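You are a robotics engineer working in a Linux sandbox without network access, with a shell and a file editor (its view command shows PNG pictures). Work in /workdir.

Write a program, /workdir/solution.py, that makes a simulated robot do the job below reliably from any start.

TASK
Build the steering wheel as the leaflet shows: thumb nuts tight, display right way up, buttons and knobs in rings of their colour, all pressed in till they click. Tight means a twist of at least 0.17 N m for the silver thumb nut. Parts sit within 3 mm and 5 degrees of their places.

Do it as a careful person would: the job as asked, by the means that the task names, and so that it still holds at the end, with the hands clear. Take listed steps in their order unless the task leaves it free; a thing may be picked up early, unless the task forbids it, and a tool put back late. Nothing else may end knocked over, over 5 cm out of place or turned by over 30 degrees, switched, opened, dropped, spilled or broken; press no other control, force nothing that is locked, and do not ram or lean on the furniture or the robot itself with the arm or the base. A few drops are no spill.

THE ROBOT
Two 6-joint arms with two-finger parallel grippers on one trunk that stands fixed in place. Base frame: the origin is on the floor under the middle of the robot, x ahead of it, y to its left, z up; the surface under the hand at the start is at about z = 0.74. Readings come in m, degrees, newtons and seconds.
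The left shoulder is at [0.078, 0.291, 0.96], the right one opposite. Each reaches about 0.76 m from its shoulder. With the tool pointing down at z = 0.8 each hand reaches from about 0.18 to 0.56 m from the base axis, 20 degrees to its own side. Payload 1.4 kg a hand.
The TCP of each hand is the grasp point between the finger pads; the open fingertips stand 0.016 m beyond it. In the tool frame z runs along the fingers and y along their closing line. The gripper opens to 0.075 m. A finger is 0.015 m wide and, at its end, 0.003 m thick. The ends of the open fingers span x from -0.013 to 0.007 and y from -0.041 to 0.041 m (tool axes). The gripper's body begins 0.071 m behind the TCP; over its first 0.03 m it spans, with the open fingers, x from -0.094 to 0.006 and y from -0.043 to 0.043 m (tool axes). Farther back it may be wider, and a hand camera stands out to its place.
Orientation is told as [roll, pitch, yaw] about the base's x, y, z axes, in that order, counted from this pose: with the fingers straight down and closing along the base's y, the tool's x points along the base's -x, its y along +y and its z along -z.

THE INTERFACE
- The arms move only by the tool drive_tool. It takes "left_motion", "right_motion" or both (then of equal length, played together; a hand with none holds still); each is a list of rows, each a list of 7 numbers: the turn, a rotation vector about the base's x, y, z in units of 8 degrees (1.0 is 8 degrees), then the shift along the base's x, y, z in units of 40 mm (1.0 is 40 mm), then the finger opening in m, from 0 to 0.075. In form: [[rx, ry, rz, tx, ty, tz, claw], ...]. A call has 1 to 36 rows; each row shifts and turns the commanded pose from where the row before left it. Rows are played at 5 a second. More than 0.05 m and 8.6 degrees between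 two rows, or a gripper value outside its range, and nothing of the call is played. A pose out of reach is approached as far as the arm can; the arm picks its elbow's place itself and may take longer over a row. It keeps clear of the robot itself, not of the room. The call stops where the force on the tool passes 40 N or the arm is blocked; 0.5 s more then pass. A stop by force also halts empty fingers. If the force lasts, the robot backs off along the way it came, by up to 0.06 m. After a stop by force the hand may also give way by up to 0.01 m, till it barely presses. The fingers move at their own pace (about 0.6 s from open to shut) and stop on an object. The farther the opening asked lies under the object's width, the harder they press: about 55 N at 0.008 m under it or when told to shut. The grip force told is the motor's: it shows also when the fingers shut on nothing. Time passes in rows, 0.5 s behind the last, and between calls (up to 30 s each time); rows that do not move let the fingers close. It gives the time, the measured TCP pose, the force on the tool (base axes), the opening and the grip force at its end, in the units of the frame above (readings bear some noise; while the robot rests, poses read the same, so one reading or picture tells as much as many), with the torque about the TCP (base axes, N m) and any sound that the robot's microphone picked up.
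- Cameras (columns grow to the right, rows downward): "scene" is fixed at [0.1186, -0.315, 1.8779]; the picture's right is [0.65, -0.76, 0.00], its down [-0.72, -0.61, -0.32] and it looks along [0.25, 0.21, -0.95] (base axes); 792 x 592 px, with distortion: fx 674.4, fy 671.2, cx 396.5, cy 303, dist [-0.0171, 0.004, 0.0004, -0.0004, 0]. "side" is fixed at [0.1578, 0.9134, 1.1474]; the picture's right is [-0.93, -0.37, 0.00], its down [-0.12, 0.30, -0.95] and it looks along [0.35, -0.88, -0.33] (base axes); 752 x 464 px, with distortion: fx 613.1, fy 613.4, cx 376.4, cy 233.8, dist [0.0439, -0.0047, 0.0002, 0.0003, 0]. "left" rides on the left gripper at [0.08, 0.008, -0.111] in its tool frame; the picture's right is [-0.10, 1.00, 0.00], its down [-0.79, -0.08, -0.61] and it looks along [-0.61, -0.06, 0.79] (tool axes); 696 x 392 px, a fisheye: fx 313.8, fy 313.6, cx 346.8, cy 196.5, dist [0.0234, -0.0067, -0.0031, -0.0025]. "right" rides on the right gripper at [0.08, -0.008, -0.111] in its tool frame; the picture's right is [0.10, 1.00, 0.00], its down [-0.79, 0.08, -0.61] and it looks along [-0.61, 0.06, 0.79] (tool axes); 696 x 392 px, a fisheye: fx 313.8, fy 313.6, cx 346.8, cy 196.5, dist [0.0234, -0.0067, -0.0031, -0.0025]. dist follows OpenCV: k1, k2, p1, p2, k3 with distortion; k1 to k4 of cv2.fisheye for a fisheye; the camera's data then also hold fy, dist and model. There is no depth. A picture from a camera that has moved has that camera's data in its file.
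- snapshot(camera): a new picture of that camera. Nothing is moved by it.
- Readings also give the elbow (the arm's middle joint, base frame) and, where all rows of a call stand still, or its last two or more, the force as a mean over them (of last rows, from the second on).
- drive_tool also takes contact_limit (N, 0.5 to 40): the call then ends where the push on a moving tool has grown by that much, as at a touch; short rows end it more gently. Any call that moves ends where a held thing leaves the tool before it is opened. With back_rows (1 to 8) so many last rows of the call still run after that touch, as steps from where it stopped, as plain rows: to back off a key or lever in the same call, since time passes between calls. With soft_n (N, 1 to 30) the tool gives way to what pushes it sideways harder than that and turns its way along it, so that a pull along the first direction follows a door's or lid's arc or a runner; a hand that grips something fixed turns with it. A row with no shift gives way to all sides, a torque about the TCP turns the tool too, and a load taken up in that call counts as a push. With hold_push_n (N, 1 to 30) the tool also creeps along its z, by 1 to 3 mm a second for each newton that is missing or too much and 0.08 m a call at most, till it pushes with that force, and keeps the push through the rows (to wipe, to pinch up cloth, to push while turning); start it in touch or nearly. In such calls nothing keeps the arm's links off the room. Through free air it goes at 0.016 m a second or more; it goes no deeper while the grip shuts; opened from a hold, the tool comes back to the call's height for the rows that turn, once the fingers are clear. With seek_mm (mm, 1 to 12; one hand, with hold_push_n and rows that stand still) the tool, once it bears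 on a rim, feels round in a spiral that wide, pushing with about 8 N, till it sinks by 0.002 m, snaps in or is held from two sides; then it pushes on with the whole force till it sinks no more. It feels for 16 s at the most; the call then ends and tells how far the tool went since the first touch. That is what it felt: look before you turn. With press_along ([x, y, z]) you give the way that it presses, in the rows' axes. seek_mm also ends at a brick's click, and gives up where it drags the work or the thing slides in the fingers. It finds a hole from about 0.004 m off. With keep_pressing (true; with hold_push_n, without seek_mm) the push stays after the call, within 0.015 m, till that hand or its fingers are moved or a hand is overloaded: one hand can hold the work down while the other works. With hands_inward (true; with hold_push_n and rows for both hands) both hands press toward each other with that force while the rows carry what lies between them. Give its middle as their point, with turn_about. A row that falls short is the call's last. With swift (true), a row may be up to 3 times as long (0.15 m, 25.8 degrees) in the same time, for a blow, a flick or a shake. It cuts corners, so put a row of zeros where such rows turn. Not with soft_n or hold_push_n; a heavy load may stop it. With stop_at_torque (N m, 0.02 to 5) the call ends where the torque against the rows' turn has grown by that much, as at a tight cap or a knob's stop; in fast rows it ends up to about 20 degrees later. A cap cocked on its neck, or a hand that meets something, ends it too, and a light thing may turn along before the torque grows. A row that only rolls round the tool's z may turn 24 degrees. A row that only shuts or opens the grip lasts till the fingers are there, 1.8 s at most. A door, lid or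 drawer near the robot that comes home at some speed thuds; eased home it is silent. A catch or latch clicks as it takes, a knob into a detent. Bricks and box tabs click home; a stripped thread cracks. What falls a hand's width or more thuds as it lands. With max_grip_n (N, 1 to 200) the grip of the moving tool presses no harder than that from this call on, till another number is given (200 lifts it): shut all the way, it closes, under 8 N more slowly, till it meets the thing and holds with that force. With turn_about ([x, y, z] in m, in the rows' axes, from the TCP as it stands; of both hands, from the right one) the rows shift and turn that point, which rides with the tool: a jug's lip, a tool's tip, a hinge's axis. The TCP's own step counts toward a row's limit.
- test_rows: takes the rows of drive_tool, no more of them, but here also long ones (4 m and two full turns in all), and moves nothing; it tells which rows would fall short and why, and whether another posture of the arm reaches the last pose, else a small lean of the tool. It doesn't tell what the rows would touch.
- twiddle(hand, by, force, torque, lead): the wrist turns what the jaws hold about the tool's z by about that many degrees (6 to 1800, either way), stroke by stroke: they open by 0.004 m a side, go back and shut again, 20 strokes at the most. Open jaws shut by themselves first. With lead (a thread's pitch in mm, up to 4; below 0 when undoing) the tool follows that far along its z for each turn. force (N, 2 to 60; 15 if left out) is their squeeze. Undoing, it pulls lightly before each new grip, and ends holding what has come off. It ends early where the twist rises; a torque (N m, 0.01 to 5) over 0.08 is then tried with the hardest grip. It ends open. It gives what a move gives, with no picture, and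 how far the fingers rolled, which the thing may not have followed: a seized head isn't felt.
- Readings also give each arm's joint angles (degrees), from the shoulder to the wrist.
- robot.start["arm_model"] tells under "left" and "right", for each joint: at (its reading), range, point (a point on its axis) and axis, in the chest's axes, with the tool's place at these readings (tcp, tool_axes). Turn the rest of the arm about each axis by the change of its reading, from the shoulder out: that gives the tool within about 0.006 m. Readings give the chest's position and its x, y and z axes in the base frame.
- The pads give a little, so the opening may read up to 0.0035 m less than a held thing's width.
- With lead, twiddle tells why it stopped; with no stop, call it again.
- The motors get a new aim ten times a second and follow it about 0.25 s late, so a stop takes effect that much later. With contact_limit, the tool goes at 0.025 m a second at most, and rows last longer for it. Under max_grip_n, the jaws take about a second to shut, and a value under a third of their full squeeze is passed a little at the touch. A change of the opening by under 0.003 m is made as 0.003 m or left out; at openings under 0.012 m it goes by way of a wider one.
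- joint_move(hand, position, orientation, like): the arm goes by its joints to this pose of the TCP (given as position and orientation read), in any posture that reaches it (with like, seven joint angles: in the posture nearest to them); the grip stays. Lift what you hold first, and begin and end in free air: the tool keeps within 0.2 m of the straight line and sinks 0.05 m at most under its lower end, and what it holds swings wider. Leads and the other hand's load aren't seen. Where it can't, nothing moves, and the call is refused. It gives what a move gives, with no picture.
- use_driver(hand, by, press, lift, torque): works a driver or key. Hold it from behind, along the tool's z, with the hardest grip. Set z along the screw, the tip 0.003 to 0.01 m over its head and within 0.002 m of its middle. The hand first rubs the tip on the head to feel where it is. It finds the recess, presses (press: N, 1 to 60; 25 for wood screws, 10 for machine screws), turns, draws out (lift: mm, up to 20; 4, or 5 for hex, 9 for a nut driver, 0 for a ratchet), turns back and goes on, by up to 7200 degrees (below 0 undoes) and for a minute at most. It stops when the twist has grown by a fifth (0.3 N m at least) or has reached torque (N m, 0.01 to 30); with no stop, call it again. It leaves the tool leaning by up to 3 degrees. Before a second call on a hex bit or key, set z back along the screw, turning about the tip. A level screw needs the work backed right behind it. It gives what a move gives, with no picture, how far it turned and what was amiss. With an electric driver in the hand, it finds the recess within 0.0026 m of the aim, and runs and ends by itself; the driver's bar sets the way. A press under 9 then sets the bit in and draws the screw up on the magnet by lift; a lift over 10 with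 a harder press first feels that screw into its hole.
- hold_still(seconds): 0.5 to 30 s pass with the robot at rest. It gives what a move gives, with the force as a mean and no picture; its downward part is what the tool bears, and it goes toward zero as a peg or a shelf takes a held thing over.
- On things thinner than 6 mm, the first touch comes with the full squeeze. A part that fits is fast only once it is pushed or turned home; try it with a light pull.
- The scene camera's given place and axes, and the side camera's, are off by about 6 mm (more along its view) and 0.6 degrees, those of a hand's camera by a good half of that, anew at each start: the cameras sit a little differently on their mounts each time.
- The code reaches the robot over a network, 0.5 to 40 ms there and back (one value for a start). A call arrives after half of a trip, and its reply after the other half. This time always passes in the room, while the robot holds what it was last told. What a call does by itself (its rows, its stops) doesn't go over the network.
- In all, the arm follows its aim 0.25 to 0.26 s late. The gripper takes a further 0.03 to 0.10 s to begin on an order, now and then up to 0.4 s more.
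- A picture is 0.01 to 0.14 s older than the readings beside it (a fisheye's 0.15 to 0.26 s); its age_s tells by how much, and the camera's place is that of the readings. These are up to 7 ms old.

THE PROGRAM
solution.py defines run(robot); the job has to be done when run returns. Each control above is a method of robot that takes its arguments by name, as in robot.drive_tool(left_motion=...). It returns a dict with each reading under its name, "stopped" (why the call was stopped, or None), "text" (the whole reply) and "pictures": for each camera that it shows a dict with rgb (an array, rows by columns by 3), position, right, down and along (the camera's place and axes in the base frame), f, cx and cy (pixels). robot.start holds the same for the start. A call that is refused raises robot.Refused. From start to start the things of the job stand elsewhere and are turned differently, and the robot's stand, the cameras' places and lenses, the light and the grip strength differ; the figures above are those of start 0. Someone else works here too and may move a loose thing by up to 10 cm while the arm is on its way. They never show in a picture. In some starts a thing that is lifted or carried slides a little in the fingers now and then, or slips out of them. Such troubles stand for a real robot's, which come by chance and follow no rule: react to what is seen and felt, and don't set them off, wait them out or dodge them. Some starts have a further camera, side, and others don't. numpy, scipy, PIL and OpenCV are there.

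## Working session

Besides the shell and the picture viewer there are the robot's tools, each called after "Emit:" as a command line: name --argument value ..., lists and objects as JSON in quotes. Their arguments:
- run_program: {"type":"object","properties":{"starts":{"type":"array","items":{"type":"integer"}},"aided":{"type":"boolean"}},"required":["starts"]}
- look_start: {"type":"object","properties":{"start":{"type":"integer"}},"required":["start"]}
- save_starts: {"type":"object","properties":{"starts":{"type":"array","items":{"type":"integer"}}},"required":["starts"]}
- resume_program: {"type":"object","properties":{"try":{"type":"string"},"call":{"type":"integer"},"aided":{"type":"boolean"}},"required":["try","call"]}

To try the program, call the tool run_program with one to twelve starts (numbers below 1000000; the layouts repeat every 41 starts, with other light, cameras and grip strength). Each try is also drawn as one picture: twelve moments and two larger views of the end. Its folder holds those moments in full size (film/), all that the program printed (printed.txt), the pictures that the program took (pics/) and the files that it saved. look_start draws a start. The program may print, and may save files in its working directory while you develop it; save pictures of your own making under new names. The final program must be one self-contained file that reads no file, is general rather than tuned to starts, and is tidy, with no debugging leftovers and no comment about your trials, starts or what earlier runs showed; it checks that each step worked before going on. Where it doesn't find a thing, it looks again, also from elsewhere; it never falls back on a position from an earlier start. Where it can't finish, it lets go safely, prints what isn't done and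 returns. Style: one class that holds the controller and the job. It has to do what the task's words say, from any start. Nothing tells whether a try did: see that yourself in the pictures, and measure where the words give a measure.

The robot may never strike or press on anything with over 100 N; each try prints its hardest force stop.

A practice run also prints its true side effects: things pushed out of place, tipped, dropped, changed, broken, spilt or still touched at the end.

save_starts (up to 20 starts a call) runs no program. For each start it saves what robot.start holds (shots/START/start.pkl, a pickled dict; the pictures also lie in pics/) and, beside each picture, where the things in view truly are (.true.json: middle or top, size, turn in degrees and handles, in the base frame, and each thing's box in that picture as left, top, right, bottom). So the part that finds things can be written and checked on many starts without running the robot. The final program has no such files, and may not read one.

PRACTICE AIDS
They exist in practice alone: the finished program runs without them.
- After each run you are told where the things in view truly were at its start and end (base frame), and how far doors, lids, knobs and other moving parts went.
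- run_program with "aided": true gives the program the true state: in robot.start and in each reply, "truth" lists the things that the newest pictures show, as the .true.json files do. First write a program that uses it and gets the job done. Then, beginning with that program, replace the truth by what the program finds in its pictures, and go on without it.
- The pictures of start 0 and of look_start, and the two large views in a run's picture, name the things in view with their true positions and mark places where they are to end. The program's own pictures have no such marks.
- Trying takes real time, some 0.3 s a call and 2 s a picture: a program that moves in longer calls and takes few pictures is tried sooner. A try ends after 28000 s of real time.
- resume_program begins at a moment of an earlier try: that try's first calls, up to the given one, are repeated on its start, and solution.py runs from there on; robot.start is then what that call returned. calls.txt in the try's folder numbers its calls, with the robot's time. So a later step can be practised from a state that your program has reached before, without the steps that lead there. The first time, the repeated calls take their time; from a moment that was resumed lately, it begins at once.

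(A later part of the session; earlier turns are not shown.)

```bash
cd /workdir && cat src/p4_arm.py src/p1_geom.py; cat dev/hook.py; cat build.py
```

```text
# ---------------------------------------------------------------- the arms

TOOL_DOWN = np.diag([-1.0, 1.0, -1.0, 1.0])
UPPER_ARM, FOREARM, FOREARM_BEND = 0.264, math.hypot(0.245, 0.06), math.atan2(0.06, 0.245)
LINKS = ((shift(), "z"), (shift(0.02), "y"), (shift(z=UPPER_ARM), "y"), (shift(0.245, 0, 0.06), "y"), (shift(0.074), "z"), (shift(), "x"))
WRIST_TO_TOOL = pose((0.1663, 0, -0.044), [[0, 0, 1], [0, 1, 0], [-1, 0, 0]])
LOWEST_ANGLES = np.radians([-100, -80, -58, -84, -80, -114])
HIGHEST_ANGLES = np.radians([100, 110, 62, 84, 80, 114])
GIVE = 1 / np.array([290.0, 290.0, 190.0, 25.0, 25.0, 25.0])  # radians for each N m
PAD = np.array([0.0, 0.0, 9 * MM])
FINGER_TIPS = np.array([(x, y, z) for x, z in ((7, 15), (4.5, 16), (-6, 13.3), (-17.4, 0.3)) for y in (3, -3)]) * MM
WIDE_OPEN, SPARE = 0.075, 0.013


def side_of(hand):
    return 1.0 if hand == "left" else -1.0


def other(hand):
    return HANDS[hand == "left"]


def shoulder_of(hand):
    return np.array([0.06, 0.3 * side_of(hand), 0.96])


def tool_pose(position, yaw, pitch, roll=0.0):
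    """A tool that points down; with a positive pitch its fingers lean away from its camera, and roll tilts their closing line."""
    return pose(position) @ spin("z", yaw) @ spin("x", roll) @ spin("y", -pitch) @ TOOL_DOWN


def arm_pose(hand, angles, stand=0.0):
    """The tool's pose at these joint angles, and a point and the direction of each joint's axis; stand shifts the whole arm."""
    T, axes = pose(shoulder_of(hand) + stand), []
    for (link, axis), angle in zip(LINKS, np.degrees(angles).T):
        T = T @ link @ spin(axis, angle)
        axes.append((T[..., :3, 3], T[..., :3, "xyz".index(axis)]))
    return T @ WRIST_TO_TOOL, axes


def arm_angles(hand, poses, stand=0.0):
    """The joint angles for one tool pose or many; beyond its reach the arm is stretched."""
    wrist = poses @ inverse(WRIST_TO_TOOL)
    x, y, z = np.moveaxis(wrist[..., :3, 3] - shoulder_of(hand) - stand, -1, 0)
    swing = np.arctan2(y, x)
    cos, sin = np.cos(swing)[..., None], np.sin(swing)[..., None]
    out = cos * wrist[..., 0, :3] + sin * wrist[..., 1, :3]
    across = cos * wrist[..., 1, :3] - sin * wrist[..., 0, :3]
    up = wrist[..., 2, :3]
    lean, dip = np.arcsin(np.clip(across[..., 0], -1, 1)), np.arctan2(-up[..., 0], out[..., 0])
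    roll = np.arctan2(-across[..., 2], across[..., 1])
    far, high = np.hypot(x, y) - 0.02 - 0.074 * np.cos(dip), z + 0.074 * np.sin(dip)
    bend = np.arccos(np.clip((far ** 2 + high ** 2 - UPPER_ARM ** 2 - FOREARM ** 2) / (2 * UPPER_ARM * FOREARM), -1, 1))
    lift = np.arctan2(far, high) - np.arctan2(FOREARM * np.sin(bend), UPPER_ARM + FOREARM * np.cos(bend))
    elbow = bend + FOREARM_BEND - math.pi / 2
    return np.stack([swing, lift, elbow, dip - lift - elbow, lean, roll], -1)


def joint_effects(axes, point):
    """How each joint moves and turns a point that rides on the tool."""
    return np.array([np.r_[np.cross(axis, point - origin), axis] for origin, axis in axes]).T


def joint_room(angles):
    """Degrees to the nearest limit of a joint."""
    return np.degrees(np.minimum(angles - LOWEST_ANGLES, HIGHEST_ANGLES - angles).min(-1))


def told_tool(reply, hand):
    matrix = Rotation.from_euler("xyz", reply[hand + "_orientation"], degrees=True).as_matrix()
    return pose(reply[hand + "_position"], matrix) @ TOOL_DOWN


def finger_edges(opening):
    """The outlines of the fingers as their own camera sees them."""
    outline = np.array([(7, 22.1, -48), (7, 18, -38), (7, 11.2, -22), (7, 6.7, -10), (7, 4.65, 3), (7, 2.8, 13), (7, 1.2, 14.7),
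                        (4.5, 0, 15.5), (-5.8, 0, 13), (-17.4, 0.1, 0), (-36.1, 1.4, -20)]) * MM + (0, opening / 2, 0)
    return [{"kind": "mark", "points": points, "contrast": (-0.7, -0.7, 0), "spacing": 0.008}
            for points in (outline, outline[::-1] * (1, -1, 1))]


def gripper_solids(opening):
    finger = np.array([(7, 0, 16), (-4, 0, 16), (7, 2.5, 16), (-4, 2.5, 16), (7, 0, -62), (7, 28, -62), (-75, 0, -62), (-75, 26, -62)])
    finger = finger + (0, opening / 2 / MM, 0)
    return [solid(finger), solid(finger * (1, -1, 1)), prism(rectangle(-94, 12, -70, 70), -90, -56)]


def link_solids(axes):
    """The upper arm, the forearm and the wrist, from the joints' axes."""
    joints = [axes[index][0] / MM for index in (1, 2, 3, 4)]
    return [solid(np.concatenate([ball(50, 0)[::3] / MM + end for end in ends])) for ends in zip(joints, joints[1:])]


def gripper_points(opening):
    """Points on the fingers' tips, on the rest of the fingers, and on the gripper's body, its camera and the wrist."""
    half = opening / 2 / MM
    sections = ((15, 2, 3), (13, -6, 3), (7, -11, 4), (0, -17, 5), (-5, -22, 6), (-10, -26, 7), (-16, -32, 9), (-22, -38, 11),
                (-30, -48, 14), (-38, -58, 18), (-46, -73, 23), (-55, -90, 28))
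    fingers = np.array([(x, side * (half + y), z) for z, back, thick in sections for side in (1, -1)
                        for x, y in ((7, 0), (7, thick), ((7 + back) / 2, thick), (back, 0), (back, thick / 2))]) * MM
    body = [(x, y, z) for x in (-94, -40, 12) for y in (-45, -15, 15, 45) for z in (-62, -88)] + [(-94, 0, -105)]
    body += [(x, y, z) for radius, z in ((32, -105), (78, -128), (78, -200)) for x, y in circle(-44, 0, radius, 8)]
    body += [(x, y, z) for x in (70, 103) for y in (-22, 0, 22) for z in (-104, -137)] + [(15, 0, -120), (45, 0, -120)]
    return fingers[fingers[:, 2] > 0], fingers[fingers[:, 2] <= 0], np.array(body) * MM


def opening_for(poses, widths, spare=SPARE):
    """How far to open for these holds; less at a slant, where the lower finger needs the room."""
    return np.minimum(widths + spare * (1 - 0.8 * abs(poses[..., 2, 1])), WIDE_OPEN)


def way_out(T):
    """The steepest way up from a tool pose that does not bring a finger nearer to what is between them."""
    return unit(UP - T[2, 1] * T[:3, 1])


def touching(leans):
    """These leans of the tool, shifted so that its shut fingers touch the origin from above."""
    tips = carry(leans, FINGER_TIPS)
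    weights = np.exp(-tips[..., 2:] / MM)
    return pose(-(tips * weights).sum(1) / weights.sum(1)) @ leans


def box_around(points, yaw=0.0, faces=()):
    """The planes of an eight-sided column up to the top of these points, cut by further faces."""
    angles = np.radians(yaw + 45 * np.arange(8))
    normals = np.array([*np.stack([np.cos(angles), np.sin(angles), np.zeros(8)], 1), UP, *faces])
    return {"planes": np.column_stack([normals, -(points @ normals.T).max(0)]), "middle": points.mean(0),
            "size": np.linalg.norm(points - points.mean(0), axis=1).max()}


def clearance(poses, points, boxes, enough=0.05):
    """For each of many poses, how far these points that ride on it stay off the boxes."""
    gaps = np.full(len(poses), enough)
    extent = np.linalg.norm(points, axis=1).max()
    for box in boxes:
        near = np.linalg.norm(poses[:, :3, 3] - box["middle"], axis=1) < box["size"] + extent + enough
        planes = (box["planes"] @ poses[near]).astype(np.float32)
        heights = planes[..., :3] @ points.T.astype(np.float32) + planes[..., 3:]
        gaps[near] = np.minimum(gaps[near], heights.max(1).min(1))
    return gaps


def gap_to_spikes(poses, opening, spikes):
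    """For each of many tool poses, how far the fingers' roots, the gripper's body and its camera stay off these points."""
    points, roots = carry(inverse(poses), spikes)[:, :, None] / MM, opening / 2 / MM + 18
    low, high = np.array([[(-60, -roots, -62), (5, roots, -42)], [(-94, -45, -88), (12, 45, -62)], [(-74, -30, -200), (-14, 30, -88)],
                          [(-14, -10, -128), (70, 10, -112)], [(70, -22, -137), (103, 22, -104)]]).swapaxes(0, 1)
    return np.maximum(low - points, points - high).max(3).min((1, 2)) * MM


def lowest(poses, points):
    return (poses[:, 2, :3] @ points.T).min(1) + poses[:, 2, 3]


MIDDLE_ANGLES = arm_angles("left", tool_pose(shoulder_of("left") + (0.33, 0, -0.13), 0, 0))
SHELF_FRONT, SHELF_TOP = 0.162, 0.864
SHELF = [prism(rectangle(-60, SHELF_FRONT / MM, y, y + 100), 820, SHELF_TOP / MM) for y in range(-450, 450, 100)]
ROBOT_BOXES = [box_around(at_height(rectangle(-0.2, SHELF_FRONT, -0.45, 0.45), SHELF_TOP)), box_around(at_height(circle(0, 0, 0.06), 1.6))]
ROBOT_BOXES += [box_around(at_height(circle(*shoulder_of(hand)[:2], 0.075), 1.03)) for hand in HANDS]


def lifted(T, height):
    """A tool pose raised to this height at least; beside the shelf it gives way to the front as well."""
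    rise, beside = max(height - T[2, 3], 0.0), T[0, 3] < SHELF_FRONT + 0.08 and T[2, 3] < SHELF_TOP
    return shift(beside * min(0.3 * rise, 0.02), 0, rise) @ T


def is_behind_shelf(eyes, points):
    """Whether the shelf that the arms stand on may hide each point from its eye."""
    rays = eyes - points
    crossing = points + rays * np.clip((SHELF_TOP - points[..., 2:]) / np.maximum(rays[..., 2:], 1 * MM), 0, 1)
    return (crossing[..., 0] < SHELF_FRONT + 0.012) & (abs(crossing[..., 1]) < 0.46)
"""Builds the steering wheel of the leaflet with two soft arms and their hand cameras."""
import itertools
import math

import cv2
import numpy as np
from numpy.linalg import inv as inverse
from scipy.spatial import ConvexHull
from scipy.spatial.transform import Rotation

MM = 0.001
UP = np.array([0.0, 0.0, 1.0])
HANDS = ("left", "right")


# ---------------------------------------------------------------- poses

def turn(vector):
    """The rotation matrix of a rotation vector in radians."""
    return cv2.Rodrigues(np.asarray(vector, float).reshape(3, 1))[0]


def turn_of(matrix):
    return Rotation.from_matrix(matrix[:3, :3]).as_rotvec()


def pose(position=(0, 0, 0), matrix=None):
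    """A pose, or one for each of many positions."""
    result = np.tile(np.eye(4), np.shape(position)[:-1] + (1, 1))
    result[..., :3, 3] = position
    if matrix is not None:
        result[..., :3, :3] = matrix
    return result


def shift(x=0.0, y=0.0, z=0.0):
    return pose(np.stack(np.broadcast_arrays(x, y, z), -1))


def spin(axis, degrees):
    """A pose that only turns, about the axis "x", "y" or "z"; or one for each of many angles."""
    (i, j), angles = {"x": (1, 2), "y": (2, 0), "z": (0, 1)}[axis], np.radians(degrees)
    T = np.tile(np.eye(4), angles.shape + (1, 1))
    T[..., i, i], T[..., i, j], T[..., j, i], T[..., j, j] = np.cos(angles), -np.sin(angles), np.sin(angles), np.cos(angles)
    return T


def carry(T, points):
    """Where a pose puts these points; or where each of many poses puts them all."""
    return np.asarray(points, float) @ T[..., :3, :3].swapaxes(-1, -2) + (T[:, None, :3, 3] if T.ndim > 2 else T[:3, 3])


def nudge(T, step):
    """The pose T shifted by step[:3] and turned about its own origin by step[3:]."""
    return pose(T[:3, 3] + step[:3], turn(step[3:]) @ T[:3, :3])


def step_between(A, B):
    """The step that nudges A to B."""
    return np.r_[B[:3, 3] - A[:3, 3], turn_of(B[:3, :3] @ A[:3, :3].T)]


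def spread_of(*deviations):
    """A pose's covariance from three deviations in mm and three in degrees."""
    return np.diag(np.r_[np.array(deviations[:3]) * MM, np.radians(deviations[3:])] ** 2)


def heading(vector):
    return math.degrees(math.atan2(vector[1], vector[0]))


def wrap(degrees, period=360.0):
    return (degrees + period / 2) % period - period / 2


def combinations(*ranges):
    """All combinations of these values, as one array for each range."""
    return np.array(list(itertools.product(*ranges)), float).T


def unit(v):
    return v / (np.linalg.norm(v, axis=-1, keepdims=True) + 1e-12)
# ---- practice hooks
import pickle, time as _time, traceback
np.set_printoptions(precision=1, suppress=True, linewidth=220)
U6 = np.array([1e3, 1e3, 1e3, 57.3, 57.3, 57.3])
_W = WheelBuilder
_state = dict(calls=0, truth=None, time=0.0, fails={})
_log = open('log.txt', 'w')
STATE, MAXFAIL, STOP_AFTER, PICS, MAXCALLS = None, 4, None, True, 1700
def say(*a): print(f"[{_state['calls']}]", *a, file=_log, flush=True)
NAMES = {'paddle bar': ('shift paddle bar', (0, -.4, 2)), 'spacer': ('wheel spacer', (0, -8, 7)), 'wheel plate': ('steering wheel plate', (0, 11, 2)), 'clamp plate': ('clamp plate', (0, -8, 4)), 'display': ('dash display', (0, 0, 4))}
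for _c in BUTTONS: NAMES[_c + ' button'] = (_c + ' push button', (0, 0, .5))
for _c in KNOBS: NAMES[_c + ' knob'] = (_c + ' rotary knob', (0, 0, 3))
for _i in range(3): NAMES[f'thumb nut {_i + 1}'] = ('silver thumb nut', (0, 0, 6.3))
def show(T): return np.r_[T[:3, 3] * 1e3, heading(T[:3, 0]), math.degrees(math.acos(min(T[2, 2], 1)))]
def showtool(T): return np.r_[T[:3, 3] * 1e3, wrap(heading(T[:3, 1]) - 90), math.degrees(math.atan2(-T[2, 0], -T[2, 2])), math.degrees(math.asin(T[2, 1]))]
def true_of(b, name, T=None):
    if name not in NAMES or not _state['truth'] or name not in b.value: return ''
    T = b.where(name) if T is None else T
    n, c = NAMES[name]; P = carry(T, np.array(c) * MM); L = [t for t in _state['truth'] if t['name'] == n]
    if not L: return ''
    t = min(L, key=lambda t: np.linalg.norm(P - t['centre']))
    return f"| true {(np.array(t['centre']) * 1e3).round().astype(int)} y{t['yaw']:.0f} t{t['tilt']} bel-true {(P - t['centre']) * 1e3} y{heading(T[:3, 0]):.0f} t{show(T)[4]:.0f}"
def _short(s):
    for a, c in (('the force on the tool changed by as much as was asked', 'TOUCH'), ("; the commanded pose now lies on the row's line, as far along as the tool got", ''), ('; the commanded pose is now the measured one', ''), ('stopped in ', ''), (' (right hand)', ''), (' (left hand)', '')): s = s.replace(a, c)
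    return s
class _Spy:
    def __init__(s, robot): s._r = robot; s.start = robot.start; s.Refused = robot.Refused; _state['truth'] = robot.start.get('truth')
    def __getattr__(s, name):
        f = getattr(s._r, name)
        def call(**kw):
            try: r = f(**kw)
            finally: _state['calls'] += 1
            if r.get('truth'): _state['truth'] = r['truth']
            _state['time'] = r.get('time', _state['time'])
            extra = {k.replace('the left tool ', '').replace('the right tool ', '')[:24]: v for k, v in r.items() if 'joints allow' not in k and k not in ('taken', 'stops so far', 'text', 'pictures', 'truth', 'stopped', 'time', 'chest position', 'chest axes') and not k.startswith(('left_', 'right_', 'left joints', 'right joints', 'taken', 'stopped in'))}
            if name == 'drive_tool':
                h = 'left' if 'left_motion' in kw else 'right'; o = {k: v for k, v in kw.items() if 'motion' not in k and k != 'press_along'}
                say(f"    d {h[0]} n{len(kw[h + '_motion'])} t{r['time']:.0f}", showtool(_state['b'].truly(h, r)).round().astype(int), 'e%.0f' % r.get(h + '_joint angles', [0] * 4)[3], o or '', 'F', np.array(r.get(h + '_mean force', r[h + '_contact_force'])), 'tz', r[h + '_torque'][2], 'w%.1f g%.0f' % (r[h + '_grip_width'] * 1e3, r[h + '_gripper_force']), 'HEARD ' + str(extra.pop('heard')) if 'heard' in extra else '', _short(r.get('stopped') or ''), extra or '')
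            elif 'heard' in r: say('    HEARD in', name, r['heard'])
            return r
        return call
_init = _W.__init__
def _init2(self, robot): _state['b'] = self; _init(self, _Spy(robot))
_W.truly = lambda b, h, r: b.true_arm(h, arm_angles(h, told_tool(r, h)))[0]
_W.__init__ = _init2
_KEYS = ('value', 'carrier', 'slot', 'angles', 'opening', 'told_mount', 'known', 'seated', 'blocks', 'false_places', 'brought', 'lost', 'failed_holds')
_snap = _W.snap
def _snap2(self, camera):
    v = _snap(self, camera); v['n'] = _state['calls']
    if PICS:
        v['draw'] = cv2.resize((255 * (v['picture']['rgb'] / 255.) ** .75).astype(np.uint8), None, fx=2, fy=2, interpolation=cv2.INTER_CUBIC)
        cv2.imwrite(f"o{v['n']:04d}.jpg", v['draw'][:, :, ::-1], [cv2.IMWRITE_JPEG_QUALITY, 80])
        pickle.dump(dict(picture={k: x for k, x in v['picture'].items() if k != 'rgb'}, name=camera, belief={k: getattr(self, k) for k in _KEYS}, spread=self.spread.astype(np.float32),
                     reading={k: x for k, x in self.reading.items() if k not in ('pictures', 'text', 'truth')}, truth=_state['truth']), open(f"s{v['n']:04d}.pkl", 'wb'))
    return v
_W.snap = _snap2
def _dots(b, view, name, shape, T, good):
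    if not PICS: return
    view['camera'] = b.where(view['name'] + ' camera')
    t = edge_table(view, shape or b.things[name]['shape'], T, b.screens(view, name), 3)
    if t is not None:
        ok = (t['weights'] * np.exp(-.5 * (t['offsets'] / .8) ** 2)).sum(1) > .2
        for p, o in zip(t['pixels'], ok): cv2.circle(view['draw'], tuple(np.round(((p + .5) * 2 - .5) * 8).astype(int)), 7, ((0, 255, 0) if good else (255, 255, 0)) if o else (255, 0, 255), -1, cv2.LINE_AA, 3)
        cv2.imwrite(f"o{view['n']:04d}.jpg", view['draw'][:, :, ::-1], [cv2.IMWRITE_JPEG_QUALITY, 80])
_observe = _W.observe
def _observe2(self, view, name, *a, **k):
    box, used = [], []; m, ac = self.measure, self.accept
    self.measure = lambda *a, **k: box.append(m(*a, **k)) or box[-1]
    self.accept = lambda f: (used.append(f), ac(f))
    try: good = _observe(self, view, name, *a, **k)
    finally: del self.measure, self.accept
    f = used[-1] if used else box[0]
    _dots(self, view, name, k.get('shape'), self.where(name), good)
    held = self.held and self.held['part']['name'] == name
    say(f"   see {view['name'][0]} {name} {'ok' if good else 'NO'}{' WIDE' if f is not box[0] else ''}", '/'.join('%.2f' % x['merit'] for x in box), f"n{f['count']}", f['step'] * U6, 'sd', np.sqrt(np.diag(f['doubt'])) * U6, true_of(self, name))
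    return good
_W.observe = _observe2
_note = _W.note
def _note2(self, view, s):
    _note(self, view, s); n = s['item']['name']; _dots(self, view, n, None, self.where(n), True)
    say(f"   spot {view['name'][0]} {n} {s['score']:.2f} p{s['paint']:.2f} e{s['share']:.2f} r{s['rest']}", show(self.where(n)).round().astype(int), true_of(self, n))
_W.note = _note2
def _trace(fn, text=None, after=None):
    f = getattr(_W, fn)
    def g(self, *a, **k):
        if text: say(' ', fn, text(self, *a, **k))
        try: r = f(self, *a, **k)
        except Trouble as e:
            if not hasattr(e, 'said'): e.said = 1; say('TROUBLE in', fn, e)
            raise
        if after: say(' ', fn, '->', after(self, r, *a, **k))
        return r
    setattr(_W, fn, g)
_trace('plan', after=lambda b, w, p, *a, **k: w and f"{w['hand']} cost {w['cost']:.2f} tool {showtool(b.resting(p) @ w['poses']).round().astype(int)} rel pitch {math.degrees(math.acos(-w['poses'][2, 2])):.0f} w{w['widths'] * 1e3:.1f} " + ('seat' if w['straight'] else 'relay' if 'lying' in w else 'ROUGH %.0f %.0f' % tuple(np.degrees(np.arcsin(w['poses'][[0, 2], 1])))))
_trace('plan_load', after=lambda b, w, a: f"sq{b.held.get('square')} w{b.held['width'] * 1e3:.1f} " + ('seat' if w is None else f"place {show(w).round().astype(int)} tool {showtool(b.load_at(w)).round().astype(int)}"))
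_trace('plan_drag', after=lambda b, r, p: f"{r[0]} tool {showtool(r[1]).round().astype(int)} move {r[2] * 1e3} from {show(b.resting(p)).round().astype(int)} to {show(r[3]).round().astype(int)}")
_trace('search', lambda b, items: [i['name'] for i in items][:4], lambda b, r, items: ['missing'] + [i['name'] for i in items if i['name'] not in b.known])
_trace('height_over_seat', after=lambda b, r: '%.1f' % (r * 1e3))
_trace('look_at_work', after=lambda b, r, h: (step_between(b.seat_of(b.held['part']), b.where(b.held['part']['name']))[:3] * 1e3, 'tilt %.1f' % show(b.where(b.held['part']['name']))[4]))
_trace('seen_at_seat', after=lambda b, r, h, p: (None if r is None else r * U6, true_of(b, p['name'], b.seat_of(p))))
_trace('plan_strokes', after=lambda b, r, p: (r[0], 'pitch %.0f' % showtool(r[1])[4], round(r[2]), round(r[3])))
for _fn in ('pick', 'locate', 'confirm', 'advance', 'approach', 'inspect', 'insert', 'seat', 'tighten', 'travel', 'drive'): _trace(_fn)
for _fn in ('recover', 'lay_down', 'release', 'press_home', 'drag', 'distrust', 'press', 'set_down', 'check_over'):
    if hasattr(_W, _fn): _trace(_fn, lambda *a, **k: '')
_work = _W.work_on
def _work2(self, part, aside=False):
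    n = part['name']
    if n in self.done: return True
    if STOP_AFTER and STOP_AFTER in self.done or _state['calls'] > MAXCALLS: raise Trouble('enough')
    if _state['fails'].get(n, 0) >= MAXFAIL:
        if part['kind'] == 'plate': raise Trouble('gave up on ' + n)
        say('GIVE UP', n); print('GIVE UP', n); self.done.append(n); self.known -= {n} - set(self.seated); return True
    d = {k: v for k, v in self.__dict__.items() if k not in ('robot', 'parts', 'fixtures', 'things') and not callable(v)}
    d['reading'] = {k: v for k, v in self.reading.items() if k not in ('pictures', 'truth')}; d['calls'] = _state['calls']
    if not self.held: pickle.dump(d, open(f"c{_state['calls']:04d}.pkl", 'wb'))
    say('====', n, 'aside' * aside, 't%.0f' % _state['time'])
    ok = _work(self, part, aside)
    if not ok: _state['fails'][n] = _state['fails'].get(n, 0) + 1
    return ok
_W.work_on = _work2
_over = _W.check_over
def _over2(self):
    gone = [n for n in self.done if _state['fails'].get(n, 0) >= MAXFAIL]; self.done = [n for n in self.done if n not in gone]; _over(self); self.done += gone
_W.check_over = _over2
_hemmed = _W.is_hemmed_in
_W.is_hemmed_in = lambda self, part: not self.seated and _hemmed(self, part)
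def restore(robot):
    import base64, zlib
    d = pickle.loads(zlib.decompress(base64.b64decode(STATE))); _state['calls'] = d.pop('calls')
    b = WheelBuilder.__new__(WheelBuilder); b.__dict__.update(d); b.robot = _Spy(robot); _state['b'] = b
    if isinstance(b.seated, list): b.seated = {n: .0065 for n in b.seated}; b.efforts = b.presses; b.overturned = set()
    for h in HANDS:
        if h + ' stand' not in b.value:
            b.believe(h + ' stand', np.zeros(6), STAND); b.value[h + ' stand'] = np.r_[-b.stand(h), 0, 0, 0]
    b.misfits = getattr(b, 'misfits', set()); b.lost = getattr(b, 'lost', set()); b.patience = getattr(b, 'patience', {n: 20 for n in b.failed_holds})
    if isinstance(b.false_places, dict): b.tried_places = {n: [] for n in b.false_places}; b.false_places = []
    b.fixtures, b.parts = make_fixtures(), make_parts(); b.things = {i['name']: i for i in b.fixtures + b.parts}; b.survey = lambda: None
    return b
def run(robot):
    try: (restore(robot) if STATE else WheelBuilder(robot)).run()
    except Exception: say(traceback.format_exc()); raise
    say('END t%.0f' % _state['time'])
import sys,glob,base64,zlib
"""build.py [dev script ... @state.pkl]: joins the sources; with a script, adds the practice hooks and that script"""
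s=''.join(open(f).read() for f in sorted(glob.glob('/workdir/src/p*.py')))
for f in sys.argv[1:]:
    if f==sys.argv[1]: s+='\n\n'+open('/workdir/dev/hook.py').read()
    if f.startswith('@'): s+='\n\nSTATE = '+repr(base64.b64encode(zlib.compress(open(f[1:],'rb').read())))+'\n'
    elif '=' in f: s+='\n'+f+'\n'
    elif f!='-': s+='\n\n'+open(f).read()
open('/workdir/solution.py','w').write(s)
```

```bash
cd /workdir && cat src/p3_vision.py | sed -n 1,179p
```

```text
# ---------------------------------------------------------------- pictures

def to_pixels(picture, points):
    """Pixels of points that are given in the camera's frame."""
    x, y, z = np.moveaxis(np.asarray(points, float), -1, 0)
    k = picture.get("dist", np.zeros(5))
    if picture.get("model") == "fisheye":
        radius = np.hypot(x, y) + 1e-12
        angle = np.minimum(np.arctan2(radius, z), 1.45)
        a2 = angle * angle
        scale = angle * (1 + a2 * (k[0] + a2 * (k[1] + a2 * (k[2] + a2 * k[3])))) / radius
        u, v = x * scale, y * scale
    else:
        a, b = x / np.maximum(z, 1e-3), y / np.maximum(z, 1e-3)
        r2 = np.minimum(a * a + b * b, 2.0)
        scale = 1 + r2 * (k[0] + r2 * (k[1] + r2 * k[4]))
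        u = a * scale + 2 * k[2] * a * b + k[3] * (r2 + 2 * a * a)
        v = b * scale + k[2] * (r2 + 2 * b * b) + 2 * k[3] * a * b
    return np.stack([picture["f"] * u + picture["cx"], picture.get("fy", picture["f"]) * v + picture["cy"]], -1)


def told_camera(picture):
    return pose(picture["position"], np.array([picture["right"], picture["down"], picture["along"]], float).T)


def in_picture(picture, pixels, border=3):
    rows, columns = picture["rgb"].shape[:2]
    u, v = pixels[..., 0], pixels[..., 1]
    inside = (u > border) & (v > border) & (u < columns - 1 - border) & (v < rows - 1 - border)
    if picture.get("model") == "fisheye":
        inside &= np.hypot(u - picture["cx"], v - picture["cy"]) < 0.485 * columns - border
    return inside


def sample(image, pixels):
    flat = pixels.reshape(pixels.shape[0], -1, 2).astype(np.float32)
    values = cv2.remap(image, flat[..., 0], flat[..., 1], cv2.INTER_LINEAR, borderMode=cv2.BORDER_REPLICATE)
    return values.reshape(pixels.shape[:-1] + image.shape[2:])


def along_loop(loop, spacing):
    """Evenly spaced points on a closed polygon, and their directions."""
    edges = np.roll(loop, -1, axis=0) - loop
    lengths = np.linalg.norm(edges, axis=1)
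    ends = np.cumsum(lengths)
    count = max(int(ends[-1] / spacing), 8)
    run = (np.arange(count) + 0.5) * ends[-1] / count
    which = np.searchsorted(ends, run)
    directions = edges[which] / lengths[which, None]
    return loop[which] + directions * (run - ends[which] + lengths[which])[:, None], directions


def hidden(eye, points, planes, margin):
    """Which points lie behind the convex solid with these planes, grown by margin."""
    room = margin - planes[:, :3] @ eye - planes[:, 3]
    slope = (points - eye) @ planes[:, :3].T
    with np.errstate(divide="ignore", invalid="ignore"):
        crossing = room / slope
    enter = np.where(slope < 0, crossing, 0.0).max(1)
    leave = np.where(slope >= 0, crossing, np.inf).min(1)
    distance = np.linalg.norm(points - eye, axis=1)
    return (enter < leave) & (enter < 1 - 2.5 * max(margin, 0) / distance)


def visible_edges(shape, eye):
    """Points on the edges of a shape that an eye (in its frame) sees: place, direction, contrast and how much it may swell."""
    found = []
    for feature in shape:
        kind, corners = feature["kind"], feature["points"]
        if feature["contrast"] is None:
            continue
        spacing = np.linalg.norm(corners.mean(0) - eye) * feature["spacing"]
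        if kind == "solid":
            look = unit(corners.mean(0) - eye)
            across = unit(np.cross(look, np.eye(3)[np.argmin(abs(look))]))
            rays = corners - eye
            flat = np.stack([rays @ across, rays @ np.cross(across, look)], 1) / np.maximum(rays @ look, 1e-3)[:, None]
            points, directions = along_loop(corners[ConvexHull(flat).vertices], spacing)
        else:
            points, directions = along_loop(corners, spacing)
            if np.cross(corners, np.roll(corners, -1, axis=0)).sum(0) @ (eye - corners.mean(0)) < 0:
                continue
            if kind == "wall":
                facing = np.einsum("ij,ij->i", np.cross(directions, UP), eye - points) > 0
                points = points - np.outer(facing * feature["depth"], UP)
        keep = np.ones(len(points), bool)
        for other in shape:
            if other["kind"] == "solid" and other is not feature:
                keep &= ~hidden(eye, points, other["planes"], -0.4 * MM)
        found.append((points[keep], directions[keep], np.broadcast_to(feature["contrast"], (keep.sum(), 2, 3)),
                      np.full(keep.sum(), feature.get("swells", 1.0))))
    if not found:
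        return np.zeros((0, 3)), np.zeros((0, 3)), np.zeros((0, 2, 3)), np.zeros(0)
    return tuple(np.concatenate(column) for column in zip(*found))


def edge_table(view, shape, T, screens, reach):
    """Searches across each visible edge of a shape at pose T for steps of the expected contrast.

    Gives how each edge point moves across its edge with the pose and with a swelling of all outlines
    (pixels), and the offsets and weights of the steps that were found.
    """
    picture, to_camera = view["picture"], inverse(view["camera"])
    eye = view["camera"][:3, 3]
    points, directions, contrast, swells = visible_edges(shape, carry(inverse(T), eye))
    points, directions = carry(T, points), directions @ T[:3, :3].T
    pixels = to_pixels(picture, carry(to_camera, points))
    keep = in_picture(picture, pixels, 4)
    for planes in screens:
        keep &= ~hidden(eye, points, planes, 1.2 * MM)
    points, directions, contrast, pixels = points[keep], directions[keep], contrast[keep], pixels[keep]
    if len(points) < 6:
        return None
    rate = np.stack([to_pixels(picture, carry(to_camera, points + 1e-5 * axis)) - pixels for axis in np.eye(3)], 2) / 1e-5
    tangent = unit(np.einsum("ijk,ik->ij", rate, directions))
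    outward = np.stack([-tangent[:, 1], tangent[:, 0]], 1)
    push = np.einsum("ij,ijk->ik", outward, rate)
    jacobian = np.column_stack([push, np.cross(points - T[:3, 3], push), swells[keep]])
    run = np.arange(-reach - 2, reach + 3)
    spots = pixels[:, None] + run[None, :, None] * outward[:, None]
    colours = sum(sample(view["image"], spots + side * tangent[:, None]) for side in (-1.2, 0, 1.2)) / 3
    steepness = np.linalg.norm(colours[:, 2:] - colours[:, :-2], axis=2)
    before, here, after = steepness[:, :-2], steepness[:, 1:-1], steepness[:, 2:]
    peak = (here > before) & (here >= after) & in_picture(picture, spots[:, 2:-2], 2)
    offsets = run[2:-2] + np.clip(0.5 * (before - after) / np.minimum(before - 2 * here + after, -1e-9), -0.5, 0.5)
    logs = np.log(colours + 0.04)
    strength = np.einsum("ijk,ilk->ijl", logs[:, :-4] - logs[:, 4:], contrast).max(2)
    weights = peak * np.clip(1.4 * strength - 0.4, 0, 1)
    return {"jacobian": jacobian, "offsets": offsets, "weights": weights, "points": points,
            "pixels": pixels, "outward": outward, "keep": keep}


def settle_edges(table, prior, lag, widths):
    """The pose step that lays the edges on their likeliest steps, in ever narrower windows."""
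    jacobian, step = table["jacobian"], np.zeros(7)
    swelling = np.diag([0, 0, 0, 0, 0, 0, 1.0])
    for width in widths:
        misses = table["offsets"] - (jacobian @ step)[:, None]
        belief = table["weights"] * np.exp(-0.5 * (misses / width) ** 2)
        total = belief.sum(1)
        trust = total / (total + 0.15)
        aims = (belief * table["offsets"]).sum(1) / (total + 1e-9)
        weight = trust / max(width, 1.0) ** 2
        information = jacobian.T @ (jacobian * weight[:, None]) + swelling
        step = np.linalg.solve(information + np.pad(prior, (0, 1)), jacobian.T @ (weight * aims) + np.r_[prior @ lag, 0])
    information = information[:6, :6] - np.outer(information[:6, 6], information[6, :6]) / information[6, 6]
    return step[:6], information, trust


def fit_shape(view, shape, T, spread, screens=(), reach=8, start=None):
    """Fits a shape to a picture; T is where it is expected, and spread the covariance of that.

    Gives the pose, what the picture tells of it, and the share of the edge points that were found.
    """
    prior = inverse(spread)
    fitted = T if start is None else start
    for span in (reach, max(reach // 2, 3), 3):
        table = edge_table(view, shape, fitted, screens, span)
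        if table is None:
            return {"pose": T, "information": np.zeros((6, 6)), "share": 0.0, "count": 0}
        widths = np.geomspace(max(span / 2.5, 0.8), 0.8, 6)
        step, information, trust = settle_edges(table, prior, step_between(fitted, T), widths)
        fitted = nudge(fitted, step)
    return {"pose": fitted, "information": information, "share": float(trust.mean() / 0.85), "count": len(trust)}


def make_view(picture, camera, solids=()):
    """A picture with its camera's pose, and a mask of the pixels that these solids leave open."""
    image = np.asarray(picture["rgb"], np.float32) / 255
    mask = in_picture(picture, np.stack(np.indices(image.shape[:2])[::-1], -1)).astype(np.float32)
    for body in solids:
        corners = carry(inverse(camera), body["points"])
        points = np.linspace(corners[:, None], corners[None], 6).reshape(-1, 3)
        if (points[:, 2] > 0.02).any():
            pixels = to_pixels(picture, points[points[:, 2] > 0.02])
            cv2.fillConvexPoly(mask, cv2.convexHull(np.clip(pixels, -5000, 5000).round().astype(np.int32)), 0)
    return {"picture": picture, "camera": camera, "open": mask, "image": cv2.GaussianBlur(image, (0, 0), 0.6)}
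```

```bash
cd /workdir && cat src/p6_find.py; cat dev/ed.py; ls dev dev/probe; cat dev/probe/drop.py | head -50
```

```text
# ---------------------------------------------------------------- finding things by their colours
# A tint is the logarithm of brightness, of red over green and of green over blue, less those of the bench.

TINT_AXES = np.array([[1 / 3, 1, 0], [1 / 3, -1, 1], [1 / 3, 0, -1]], np.float32)
TINTS = {"bench": ((-0.1, 0, 0), (0.35, 0.04, 0.06)), "wood": ((-0.2, 0.17, 0.22), (0.3, 0.07, 0.1)),
         "white": ((0.12, -0.075, -0.17), (0.3, 0.05, 0.07)), "grey": ((-0.6, -0.14, -0.28), (0.3, 0.08, 0.12)),
         "black": ((-1.1, -0.07, -0.19), (0.3, 0.08, 0.12)), "screen": ((0, -0.2, -0.06), (0.35, 0.06, 0.09)),
         "red": ((-0.75, 0.95, -0.08), (0.35, 0.25, 0.15)), "yellow": ((-0.5, 0.14, 0.88), (0.35, 0.1, 0.25)),
         "green": ((-0.68, -0.69, 0.33), (0.35, 0.25, 0.2)),
         "orange": ((-0.53, 0.51, 0.44), (0.35, 0.14, 0.18)), "blue": ((-0.57, -0.45, -0.73), (0.35, 0.16, 0.2)),
         "purple": ((-0.59, 0.38, -0.95), (0.35, 0.18, 0.28))}
IN_SOCKET, LEANING, SOCKET_ODDS = -1, -2, 1.25
GRID_STEP = 3 * MM
GRID = np.stack(np.meshgrid(np.arange(-0.05, 0.95, GRID_STEP), np.arange(-0.9, 0.7, GRID_STEP), [TABLE]), -1)[:, :, 0]


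def seen_at(view, image, points):
    """What an image of the view holds at these points of the room."""
    return sample(image, to_pixels(view["picture"], carry(inverse(view["camera"]), points)))


def tints_of(view):
    tints = np.log(view["image"] + 0.03) @ TINT_AXES
    points = GRID[40:-60:4, 70:-60:4]
    samples = seen_at(view, tints, points).reshape(-1, 3)
    areas = seen_at(view, view["open"], points).ravel() / np.linalg.norm(points.reshape(-1, 3) - view["camera"][:3, 3], axis=1) ** 3
    bench = np.array([-0.55, 0.13, 0.3])
    for width in (2.0, 1.5, 1.0, 0.7, 0.5, 0.5):
        weights = areas * np.exp(-0.5 * (((samples - bench) / (width * np.array([0.3, 0.04, 0.06]))) ** 2).sum(1)) + 1e-30
        bench = weights @ samples / weights.sum()
    return tints - bench.astype(np.float32)


def colours_of(view):
    """For each colour, an image of how surely each pixel shows it."""
    if "colours" not in view:
        tints = tints_of(view)
        likeness = {name: np.exp(-0.5 * (((tints - mean) / width) ** 2).sum(2)) for name, (mean, width) in TINTS.items()}
        total = sum(likeness.values()) + 0.01
        maps = {name: (view["open"] * image / total).astype(np.float32) for name, image in likeness.items()}
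        maps["dark"] = np.clip(-2.5 * tints[..., 0] - 0.6, 0, 1) * (maps["grey"] + maps["black"] + maps["bench"] + maps["white"])
        maps["paper"] = maps["white"] + maps["grey"] / 2
        maps["rubber"] = maps["grey"] + maps["black"]
        maps["slate"] = maps["rubber"] * np.clip((cv2.GaussianBlur(tints[..., 0], (0, 0), 1.0) + 0.88) / 0.15, 0, 1)
        golden = np.clip((cv2.GaussianBlur(tints[..., 1], (0, 0), 1.0) - 0.09) / 0.06, 0, 1) / 2
        maps["gold"], maps["yellow"] = maps["yellow"] * (0.5 + golden), maps["yellow"] * (1 - golden)
        view["colours"] = maps
    return view["colours"]


def paint_score(view, item, poses, floors, grounds):
    """How well a view shows a thing's colours at these poses, on floors of these heights and colours."""
    def project(points, frames=poses):
        points = carry(frames, points)
        return to_pixels(view["picture"], carry(inverse(view["camera"]), points)), points[..., 2] > floors[:, None]

    colours, matching, seen, whole = colours_of(view), 0.0, 1e-6, 1e-6
    for points, colour, weight in item["paint"]:
        pixels, showing = project(points)
        weights = showing * weight / len(points)
        matching += (sample(colours[colour], pixels) * weights).sum(1)
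        seen, whole = seen + (sample(view["open"], pixels) * weights).sum(1), whole + weights.sum(1)
    pixels, _ = project(item["halo"], facing(item, poses, view["camera"][:3, 3]))
    around, ground = sample(view["open"], pixels).sum(1) + 1e-6, sample(colours["bench"], pixels).sum(1)
    for colour in set(grounds) - {"bench"}:
        ground += sample(colours[colour], pixels).sum(1) * (grounds == colour)
    spill = sample(colours[item["paint"][0][1]], pixels).sum(1) / around
    in_sight = np.minimum(np.minimum(seen / whole, around / pixels.shape[1]) / 0.55, 1.0)
    return (matching / seen - spill) * np.minimum(0.5 + ground / around, 1.0) * in_sight ** 0.7


def pins_shown(view, item, T):
    """How plainly a long part's dark pins show where they would at this pose, from 0 to 1."""
    points = np.array([(side * item["pins"], 0, z) for side in (1, -1) for z in (-1.5, -3.5, -5.5, -7.5)]) * MM
    pin, *beside = np.log(seen_at(view, view["image"], carry(T @ shift(np.array([0, -8, 8]) * MM), points)).mean(-1) + 0.03)
    shows = ~hidden(carry(inverse(T), view["camera"][:3, 3]), points, item["shape"][0]["planes"], 0.0)
    return np.clip(((np.minimum(*beside) - pin) * shows).reshape(2, -1).max(1).min() / 0.25, 0, 1)


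def stem_shown(view, item, T, ground):
    """From -1 to 1, whether a knob's stem shows where it would at this pose: before its cap, or dark on a light ground."""
    eye, points, cap = carry(inverse(T), view["camera"][:3, 3]), ball(2.2, 0) * (1, 1, 1.4) - 4 * MM * UP, item["shape"][0]["planes"]
    colour, dark = (seen_at(view, colours_of(view)[name], carry(T, points)) for name in (item["paint"][0][1], "dark"))
    signs = np.where(hidden(eye, 2 * points - eye, cap, 0.0), 1 - 2 * colour, (dark - 0.4) * (ground in ("bench", "wood")))
    return (signs * ~hidden(eye, points, cap, 0.0)).mean()


def bench_top(view):
    """The cells of the grid that lie well within the bench's outline in a view of all of it."""
    bench = cv2.morphologyEx((seen_at(view, colours_of(view)["bench"], GRID) > 0.5).astype(np.uint8), cv2.MORPH_OPEN, np.ones((5, 5)))
    top = cv2.fillConvexPoly(np.zeros_like(bench), cv2.convexHull(np.argwhere(bench)[:, ::-1].astype(np.int32)), 1) if bench.any() else bench
    return cv2.erode(top, np.ones((9, 9)))


def in_line_with(view, points, decoys):
    """Whether the lines of sight through these points meet one of the decoys on their way down to the bench."""
    eye = view["camera"][:3, 3]
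    ends = eye + (points - eye) * np.clip((TABLE + 0.012 - eye[2]) / (points[:, 2:] - eye[2]), 1.0, 3.0)
    return np.any([hidden(eye, ends, planes, 0.0) for planes in decoys] + [np.zeros(len(points), bool)], axis=0)


def blobs(view, item, size, near, decoys):
    """The places a little over the bench behind which a patch of the thing's colour and size shows."""
    points, cells = GRID + 0.012 * UP, size / GRID_STEP
    flat = seen_at(view, colours_of(view)[item["paint"][0][1]], points)
    flat = cv2.morphologyEx(flat, cv2.MORPH_TOPHAT, np.ones((int(1.8 * cells) | 1,) * 2))
    strength = cv2.GaussianBlur(flat, (0, 0), 0.35 * cells) - cv2.GaussianBlur(flat, (0, 0), 0.9 * cells)
    peaks = (strength >= cv2.dilate(strength, np.ones((int(cells) | 1,) * 2))) & (strength > 0.04)
    if near is not None:
        peaks &= np.linalg.norm(points[..., :2] - near[0][:2], axis=2) < near[1] + size
    if view["name"] == "scene":
        strength *= np.maximum(bench_top(view), 0.0 if "seat" in item else 0.4)
    places = points[peaks & (strength > 0)][np.argsort(-strength[peaks & (strength > 0)])]
    return places[~in_line_with(view, places, decoys)][:12]


def top_under(point, tops):
    """The height and the colour of what lies under a point."""
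    found = [(T[2, 3] + height * MM, colour) for T, (outline, height, colour) in tops
             if cv2.pointPolygonTest(outline.astype(np.float32), tuple(carry(inverse(T), point)[:2] / MM), False) >= 0]
    return max(found, default=(TABLE, "bench"))


def centre_of(sighting):
    return carry(sighting["pose"], middle_of(sighting["item"]))


def is_hidden(sighting, screens):
    """Whether what was sighted would be behind one of these solids, or stand in one as only a nut on its stud does."""
    if sighting["rest"] == IN_SOCKET and sighting["item"]["kind"] == "nut":
        return False
    eye, centre = sighting["view"]["camera"][:3, 3], centre_of(sighting)
    points = np.array([np.r_[centre, 1], np.r_[centre[:2], sighting["floor"] + 4 * MM, 1]])
    return any(hidden(eye, centre[None], planes, 0.0)[0] or (planes @ points.T).max(0).min() < 1.5 * MM for planes in screens)


def first_guesses(view, item, places, tops):
    """A thing in all its rests and turns on the lines of sight to these places: pose, floor, its colour, and rest."""
    eye, guesses = view["camera"][:3, 3], []
    for place, (rest, resting) in itertools.product(places, enumerate(item["rests"])):
        centre = carry(resting, middle_of(item))
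        yaws = (heading(eye - place),) if is_round(item) and abs(resting[2, 2]) > 0.99 else ANY_TURN
        for floor in {TABLE, *(T[2, 3] + top[1] * MM for T, top in tops)}:
            point = eye + (place - eye) * (floor + centre[2] - eye[2]) / (place[2] - eye[2])
            height, ground = top_under(point, tops)
            if height == floor and ground in item.get("seen_on", (ground,)):
                guesses += [(shift(*point[:2], floor) @ spin("z", yaw) @ shift(*-centre[:2]) @ resting,
                             floor, item.get("ground", ground), rest) for yaw in yaws]
    return guesses


def sightings(view, item, tops=(), sockets=(), near=None, decoys=()):
    """The likeliest poses of a thing in a view, best first: it rests on the bench or on a top, or stands in a socket."""
    middle, size = middle_of(item), np.linalg.norm(item["halo"] - item["halo"].mean(0), axis=1).mean()
    guesses = first_guesses(view, item, blobs(view, item, size, near, decoys), tops)
    guesses += [(T, T[2, 3], top_under(T[:3, 3], tops)[1], IN_SOCKET) for T in sockets]
    if not guesses:
        return []
    poses, floors, grounds, rests = (np.array(column) for column in zip(*guesses))
    axes = np.concatenate([np.zeros((1, 3)), np.eye(3), -np.eye(3)])
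    rounds = [(np.array(list(itertools.product(np.linspace(-0.7, 0.7, 5 if size > 0.06 else 0), np.linspace(-0.7, 0.7, 5), [0]))
                        + [(0, 0, 0)]), 0.1)]
    rounds += [(axes * stride, min(0.04 / stride, 0.7)) for stride in np.geomspace(0.25, 0.02, 16)]
    for (moves, alike), keep in zip(rounds, np.geomspace(240, 30, len(rounds)).astype(int)):
        tried = np.repeat(poses[:, None], len(moves), axis=1)
        pivots, free = poses[:, :3, :3] @ middle, (rests != IN_SOCKET) | (moves.max() < 0.06)
        across = unit((poses[:, :3, 1] - poses[:, :3, 2] / 100) * (1, 1, 0))
        for index, (x, y, yaw) in enumerate(moves):
            twist = turn(UP * yaw)
            tried[free, index, :3, :3] = twist @ poses[free, :3, :3]
            tried[free, index, :3, 3] += (pivots - pivots @ twist.T + size * (x * np.cross(across, UP) + y * across))[free]
        scores = paint_score(view, item, tried.reshape(-1, 4, 4), floors.repeat(len(moves)), grounds.repeat(len(moves)))
        scores = scores.reshape(len(poses), -1) * np.array(item["odds"] + [SOCKET_ODDS])[rests, None]
        order = np.argsort(-scores.max(1))[:2 * keep]
        poses, scores = tried[order, scores.argmax(1)[order]], scores.max(1)[order]
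        floors, grounds, rests = floors[order], grounds[order], rests[order]
        centres = poses[:, :3, :3] @ middle + poses[:, :3, 3]
        same = (np.linalg.norm(centres[:, None] - centres, axis=2) < size / 3) & (rests[:, None] == rests)
        same &= np.einsum("aij,bij->ab", poses[:, :3, :3], poses[:, :3, :3]) > 1 + 2 * math.cos(alike)
        order = np.flatnonzero(~np.tril(same, -1).any(1))[:keep]
        poses, scores, floors, grounds, rests = poses[order], scores[order], floors[order], grounds[order], rests[order]
    scores *= (rests == IN_SOCKET) | ~in_line_with(view, carry(poses, [middle])[:, 0], decoys * ("seat" in item))
    return [{"item": item, "view": view, "pose": T, "paint": score, "rest": rest, "floor": floor, "ground": ground}
            for T, score, rest, floor, ground in zip(poses, scores, rests, floors, grounds) if score > 0.25]


def leaning(sighting, random):
    """The same sighting as the colours show it best if the thing leans on something."""
    view, item, poses = sighting["view"], sighting["item"], sighting["pose"][None]
    corners, floors, grounds = corners_of(item["shape"]), np.full(300, sighting["floor"]), np.full(300, sighting["ground"])
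    strides = np.r_[np.linalg.norm(corners, axis=1).max() * np.array([0.12, 0.12, 0]), 0.25, 0.25, 0.15]
    for scale in np.geomspace(1, 0.06, 18):
        poses = np.array([nudge(T, random.normal(0, scale, 6) * strides) for T in np.resize(poses, (300, 4, 4))])
        rays = poses[:, :3, 3] - view["camera"][:3, 3]
        rises = np.maximum(floors - lowest(poses, corners), random.normal(0, 0.015 * scale, 300))
        poses[:, :3, 3] += rays * (rises / rays[:, 2])[:, None]
        scores = paint_score(view, item, poses, floors, grounds)
        poses = poses[np.argsort(-scores)[:20]]
    return {**sighting, "pose": poses[0], "paint": 0.9 * scores.max(), "rest": LEANING}


def with_edges(sighting, screens, reach):
    """A sighting whose pose is fitted to the edges, with a score for its colours and those."""
    view, item, tilt = sighting["view"], sighting["item"], 4 if sighting["rest"] == LEANING else 0.1
    fit = fit_shape(view, item["shape"], sighting["pose"], spread_of(3, 3, tilt, tilt, tilt, 4), screens, reach)
    edges = 0.5 + 0.5 * min(fit["share"], 1.0)
    if is_long(item):
        edges *= edges * (1 + 0.35 * pins_shown(view, item, fit["pose"]))
    elif item.get("kind") == "knob":
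        edges *= 1 + 0.5 * stem_shown(view, item, fit["pose"], sighting["ground"])
    if is_round(item) and sighting["ground"] == "black" and sighting["rest"] != IN_SOCKET:
        edges *= min(edges, 1.0)
    return {**sighting, **fit, "score": sighting["paint"] * edges}
def sub(f,a,b,cnt=1):
    f='/workdir/'+f; s=open(f).read(); assert a in s,(f,a[:60]); open(f,'w').write(s.replace(a,b,cnt))
def between(f,a,b,new):
    f='/workdir/'+f; s=open(f).read(); i=s.index(a); j=s.index(b,i+1) if b else len(s); open(f,'w').write(s[:i]+new+s[j:])
P1,P2,P3,P4,P5,P6,P7,P8,P9=['src/'+n+'.py' for n in 'p1_geom p2_prims p3_vision p4_arm p5_parts p6_find p7_core p8_job p9_steps'.split()]
HOOK='dev/hook.py'
dev:
K
L
M
__pycache__
aid.py
aid2.py
bel.py
cal.pkl
cal1.py
cal2.py
cam.py
cf.py
ck.py
core.py
d1.py
d2.py
d3.py
dif.py
disp.py
disp2.py
disp3.py
drags.py
e1.py
e2.py
e3.py
e4.py
e5.py
e6.py
e7.py
e8.py
e9.py
ed.py
ex.py
far.py
g1.py
g2.py
g3.py
g4.py
g5.py
g6.py
g7.py
g8.py
g9.py
gq.py
gr.py
gripviews.pkl
gv.py
hook.py
inhand.py
ins.py
ins2.py
ins3.py
ins4.pkl
ins4.py
ins5.py
ins6.py
j1.py
j3.py
jig.pkl
jig3.pkl
jigcmp.py
jigs.pkl
kin.py
kin0.py
lb.py
lf.py
lg.py
lj.py
lj2.py
lj3.py
longs.py
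ls.py
lw.py
lw2.py
m2.py
mont.py
nut1.py
nuts.py
p1.py
p2.py
p3.py
p4.py
p5.py
p6.py
p7.py
p8.py
pins.py
pins2.py
plans.py
plates.py
plates2.py
probe
q1.py
q2.py
r1.py
recal.py
relerr.py
s2.py
sc.py
sc2.py
sc3.py
scan.py
self2.py
self3.py
self4.py
sheet.py
shelf.py
slips.py
smoke.py
sq.py
st.py
supp.py
t1.py
t2.py
t3.py
t4.py
t5.py
t6.py
t7.py
t8.py
tab.py
tcperr.py
tcpfit.py
tcpfit2.py
tcpfit3.py
track.py
wheel.pkl
wheelscore.py
wide.py
worlds
x1.py
x1f.py
z1.py

dev/probe:
aside.py
c0367.pkl
drag.py
drop.py
flip.py
mk67.py
self.py
survey.py
swing.py
# practice of the recovery: the fingers open by themselves on the way to the seat
_drop = dict(names=set(), armed=False)
_ins, _getattr, _pick = _W.insert, _Spy.__getattr__, _W.pick
def _insert(b):
    name = b.held['part']['name']
    if name in _drop['names']: _drop['names'].discard(name); _drop['armed'] = True
    return _ins(b)
_W.insert = _insert
def _pick2(b, part, way):
    _pick(b, part, way)
    if part['name'] in _drop['names']: b.snap('scene'); say('REFERENCE')
_W.pick = _pick2
def _getattr2(s, name):
    f = _getattr(s, name)
    def call(**kw):
        if name != 'drive_tool' or not _drop['armed']: return f(**kw)
        _drop['armed'] = False; (key, rows), = kw.items(); rows = np.array(rows)
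        way = np.cumsum(np.linalg.norm(rows[:, 3:6], axis=1)); share = _drop['rng'].uniform(.5, 1.0)
        k = max(min(int(np.searchsorted(way, share * way[-1])) - 1, len(rows) - 2), 0); rows = rows[:k + 2]
        rows[k:, 6] = min(_state['b'].held['width'] + .02, .075); say('DROP', _state['b'].held['part']['name'], '%.2f' % share)
        f(**{key: rows.tolist()}); r = f(**{key: [[0, 0, 0, 0, 0, .3, rows[-1, 6]], [0, 0, 0, 0, 0, 0, 0.0]] + [[0.] * 7] * 4})
        r['stopped'] = 'probe'
        return r
    return call
_Spy.__getattr__ = _getattr2
_tighten = _W.tighten
def _tighten2(b, part):
    if part['name'] == 'thumb nut 3' or b.seated[part['name']] < 2 * MM: return _tighten(b, part)
    part['seat'] = shift(z=6.5 * MM) @ part['seat']
_W.tighten = _tighten2
def _build(b):
    r = _drop['rng'] = np.random.default_rng(int(abs(sum(b.robot.start['left_position']) + b.robot.start['right_position'][1]) * 1e6))
    N = [p['name'] for p in b.parts]; one = lambda L: [str(r.choice(L))]
    todo = one(N[4:6]) + list(map(str, r.permutation(one(N[7:13]) + one(N[13:15]) + N[15:])))
    say('DROPS', todo); b.survey()
    for part in b.parts:
        for _ in range(4):
            if part["name"] not in b.known or "blocks" in part or not b.is_hemmed_in(part): break
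            b.work_on(part, aside=True)
    for n in N[:4] + N[6:7]: b.fit([b.things[n]])
    for n in todo: _drop['names'].add(n); b.fit([b.things[n]])
_W.build = _build
```

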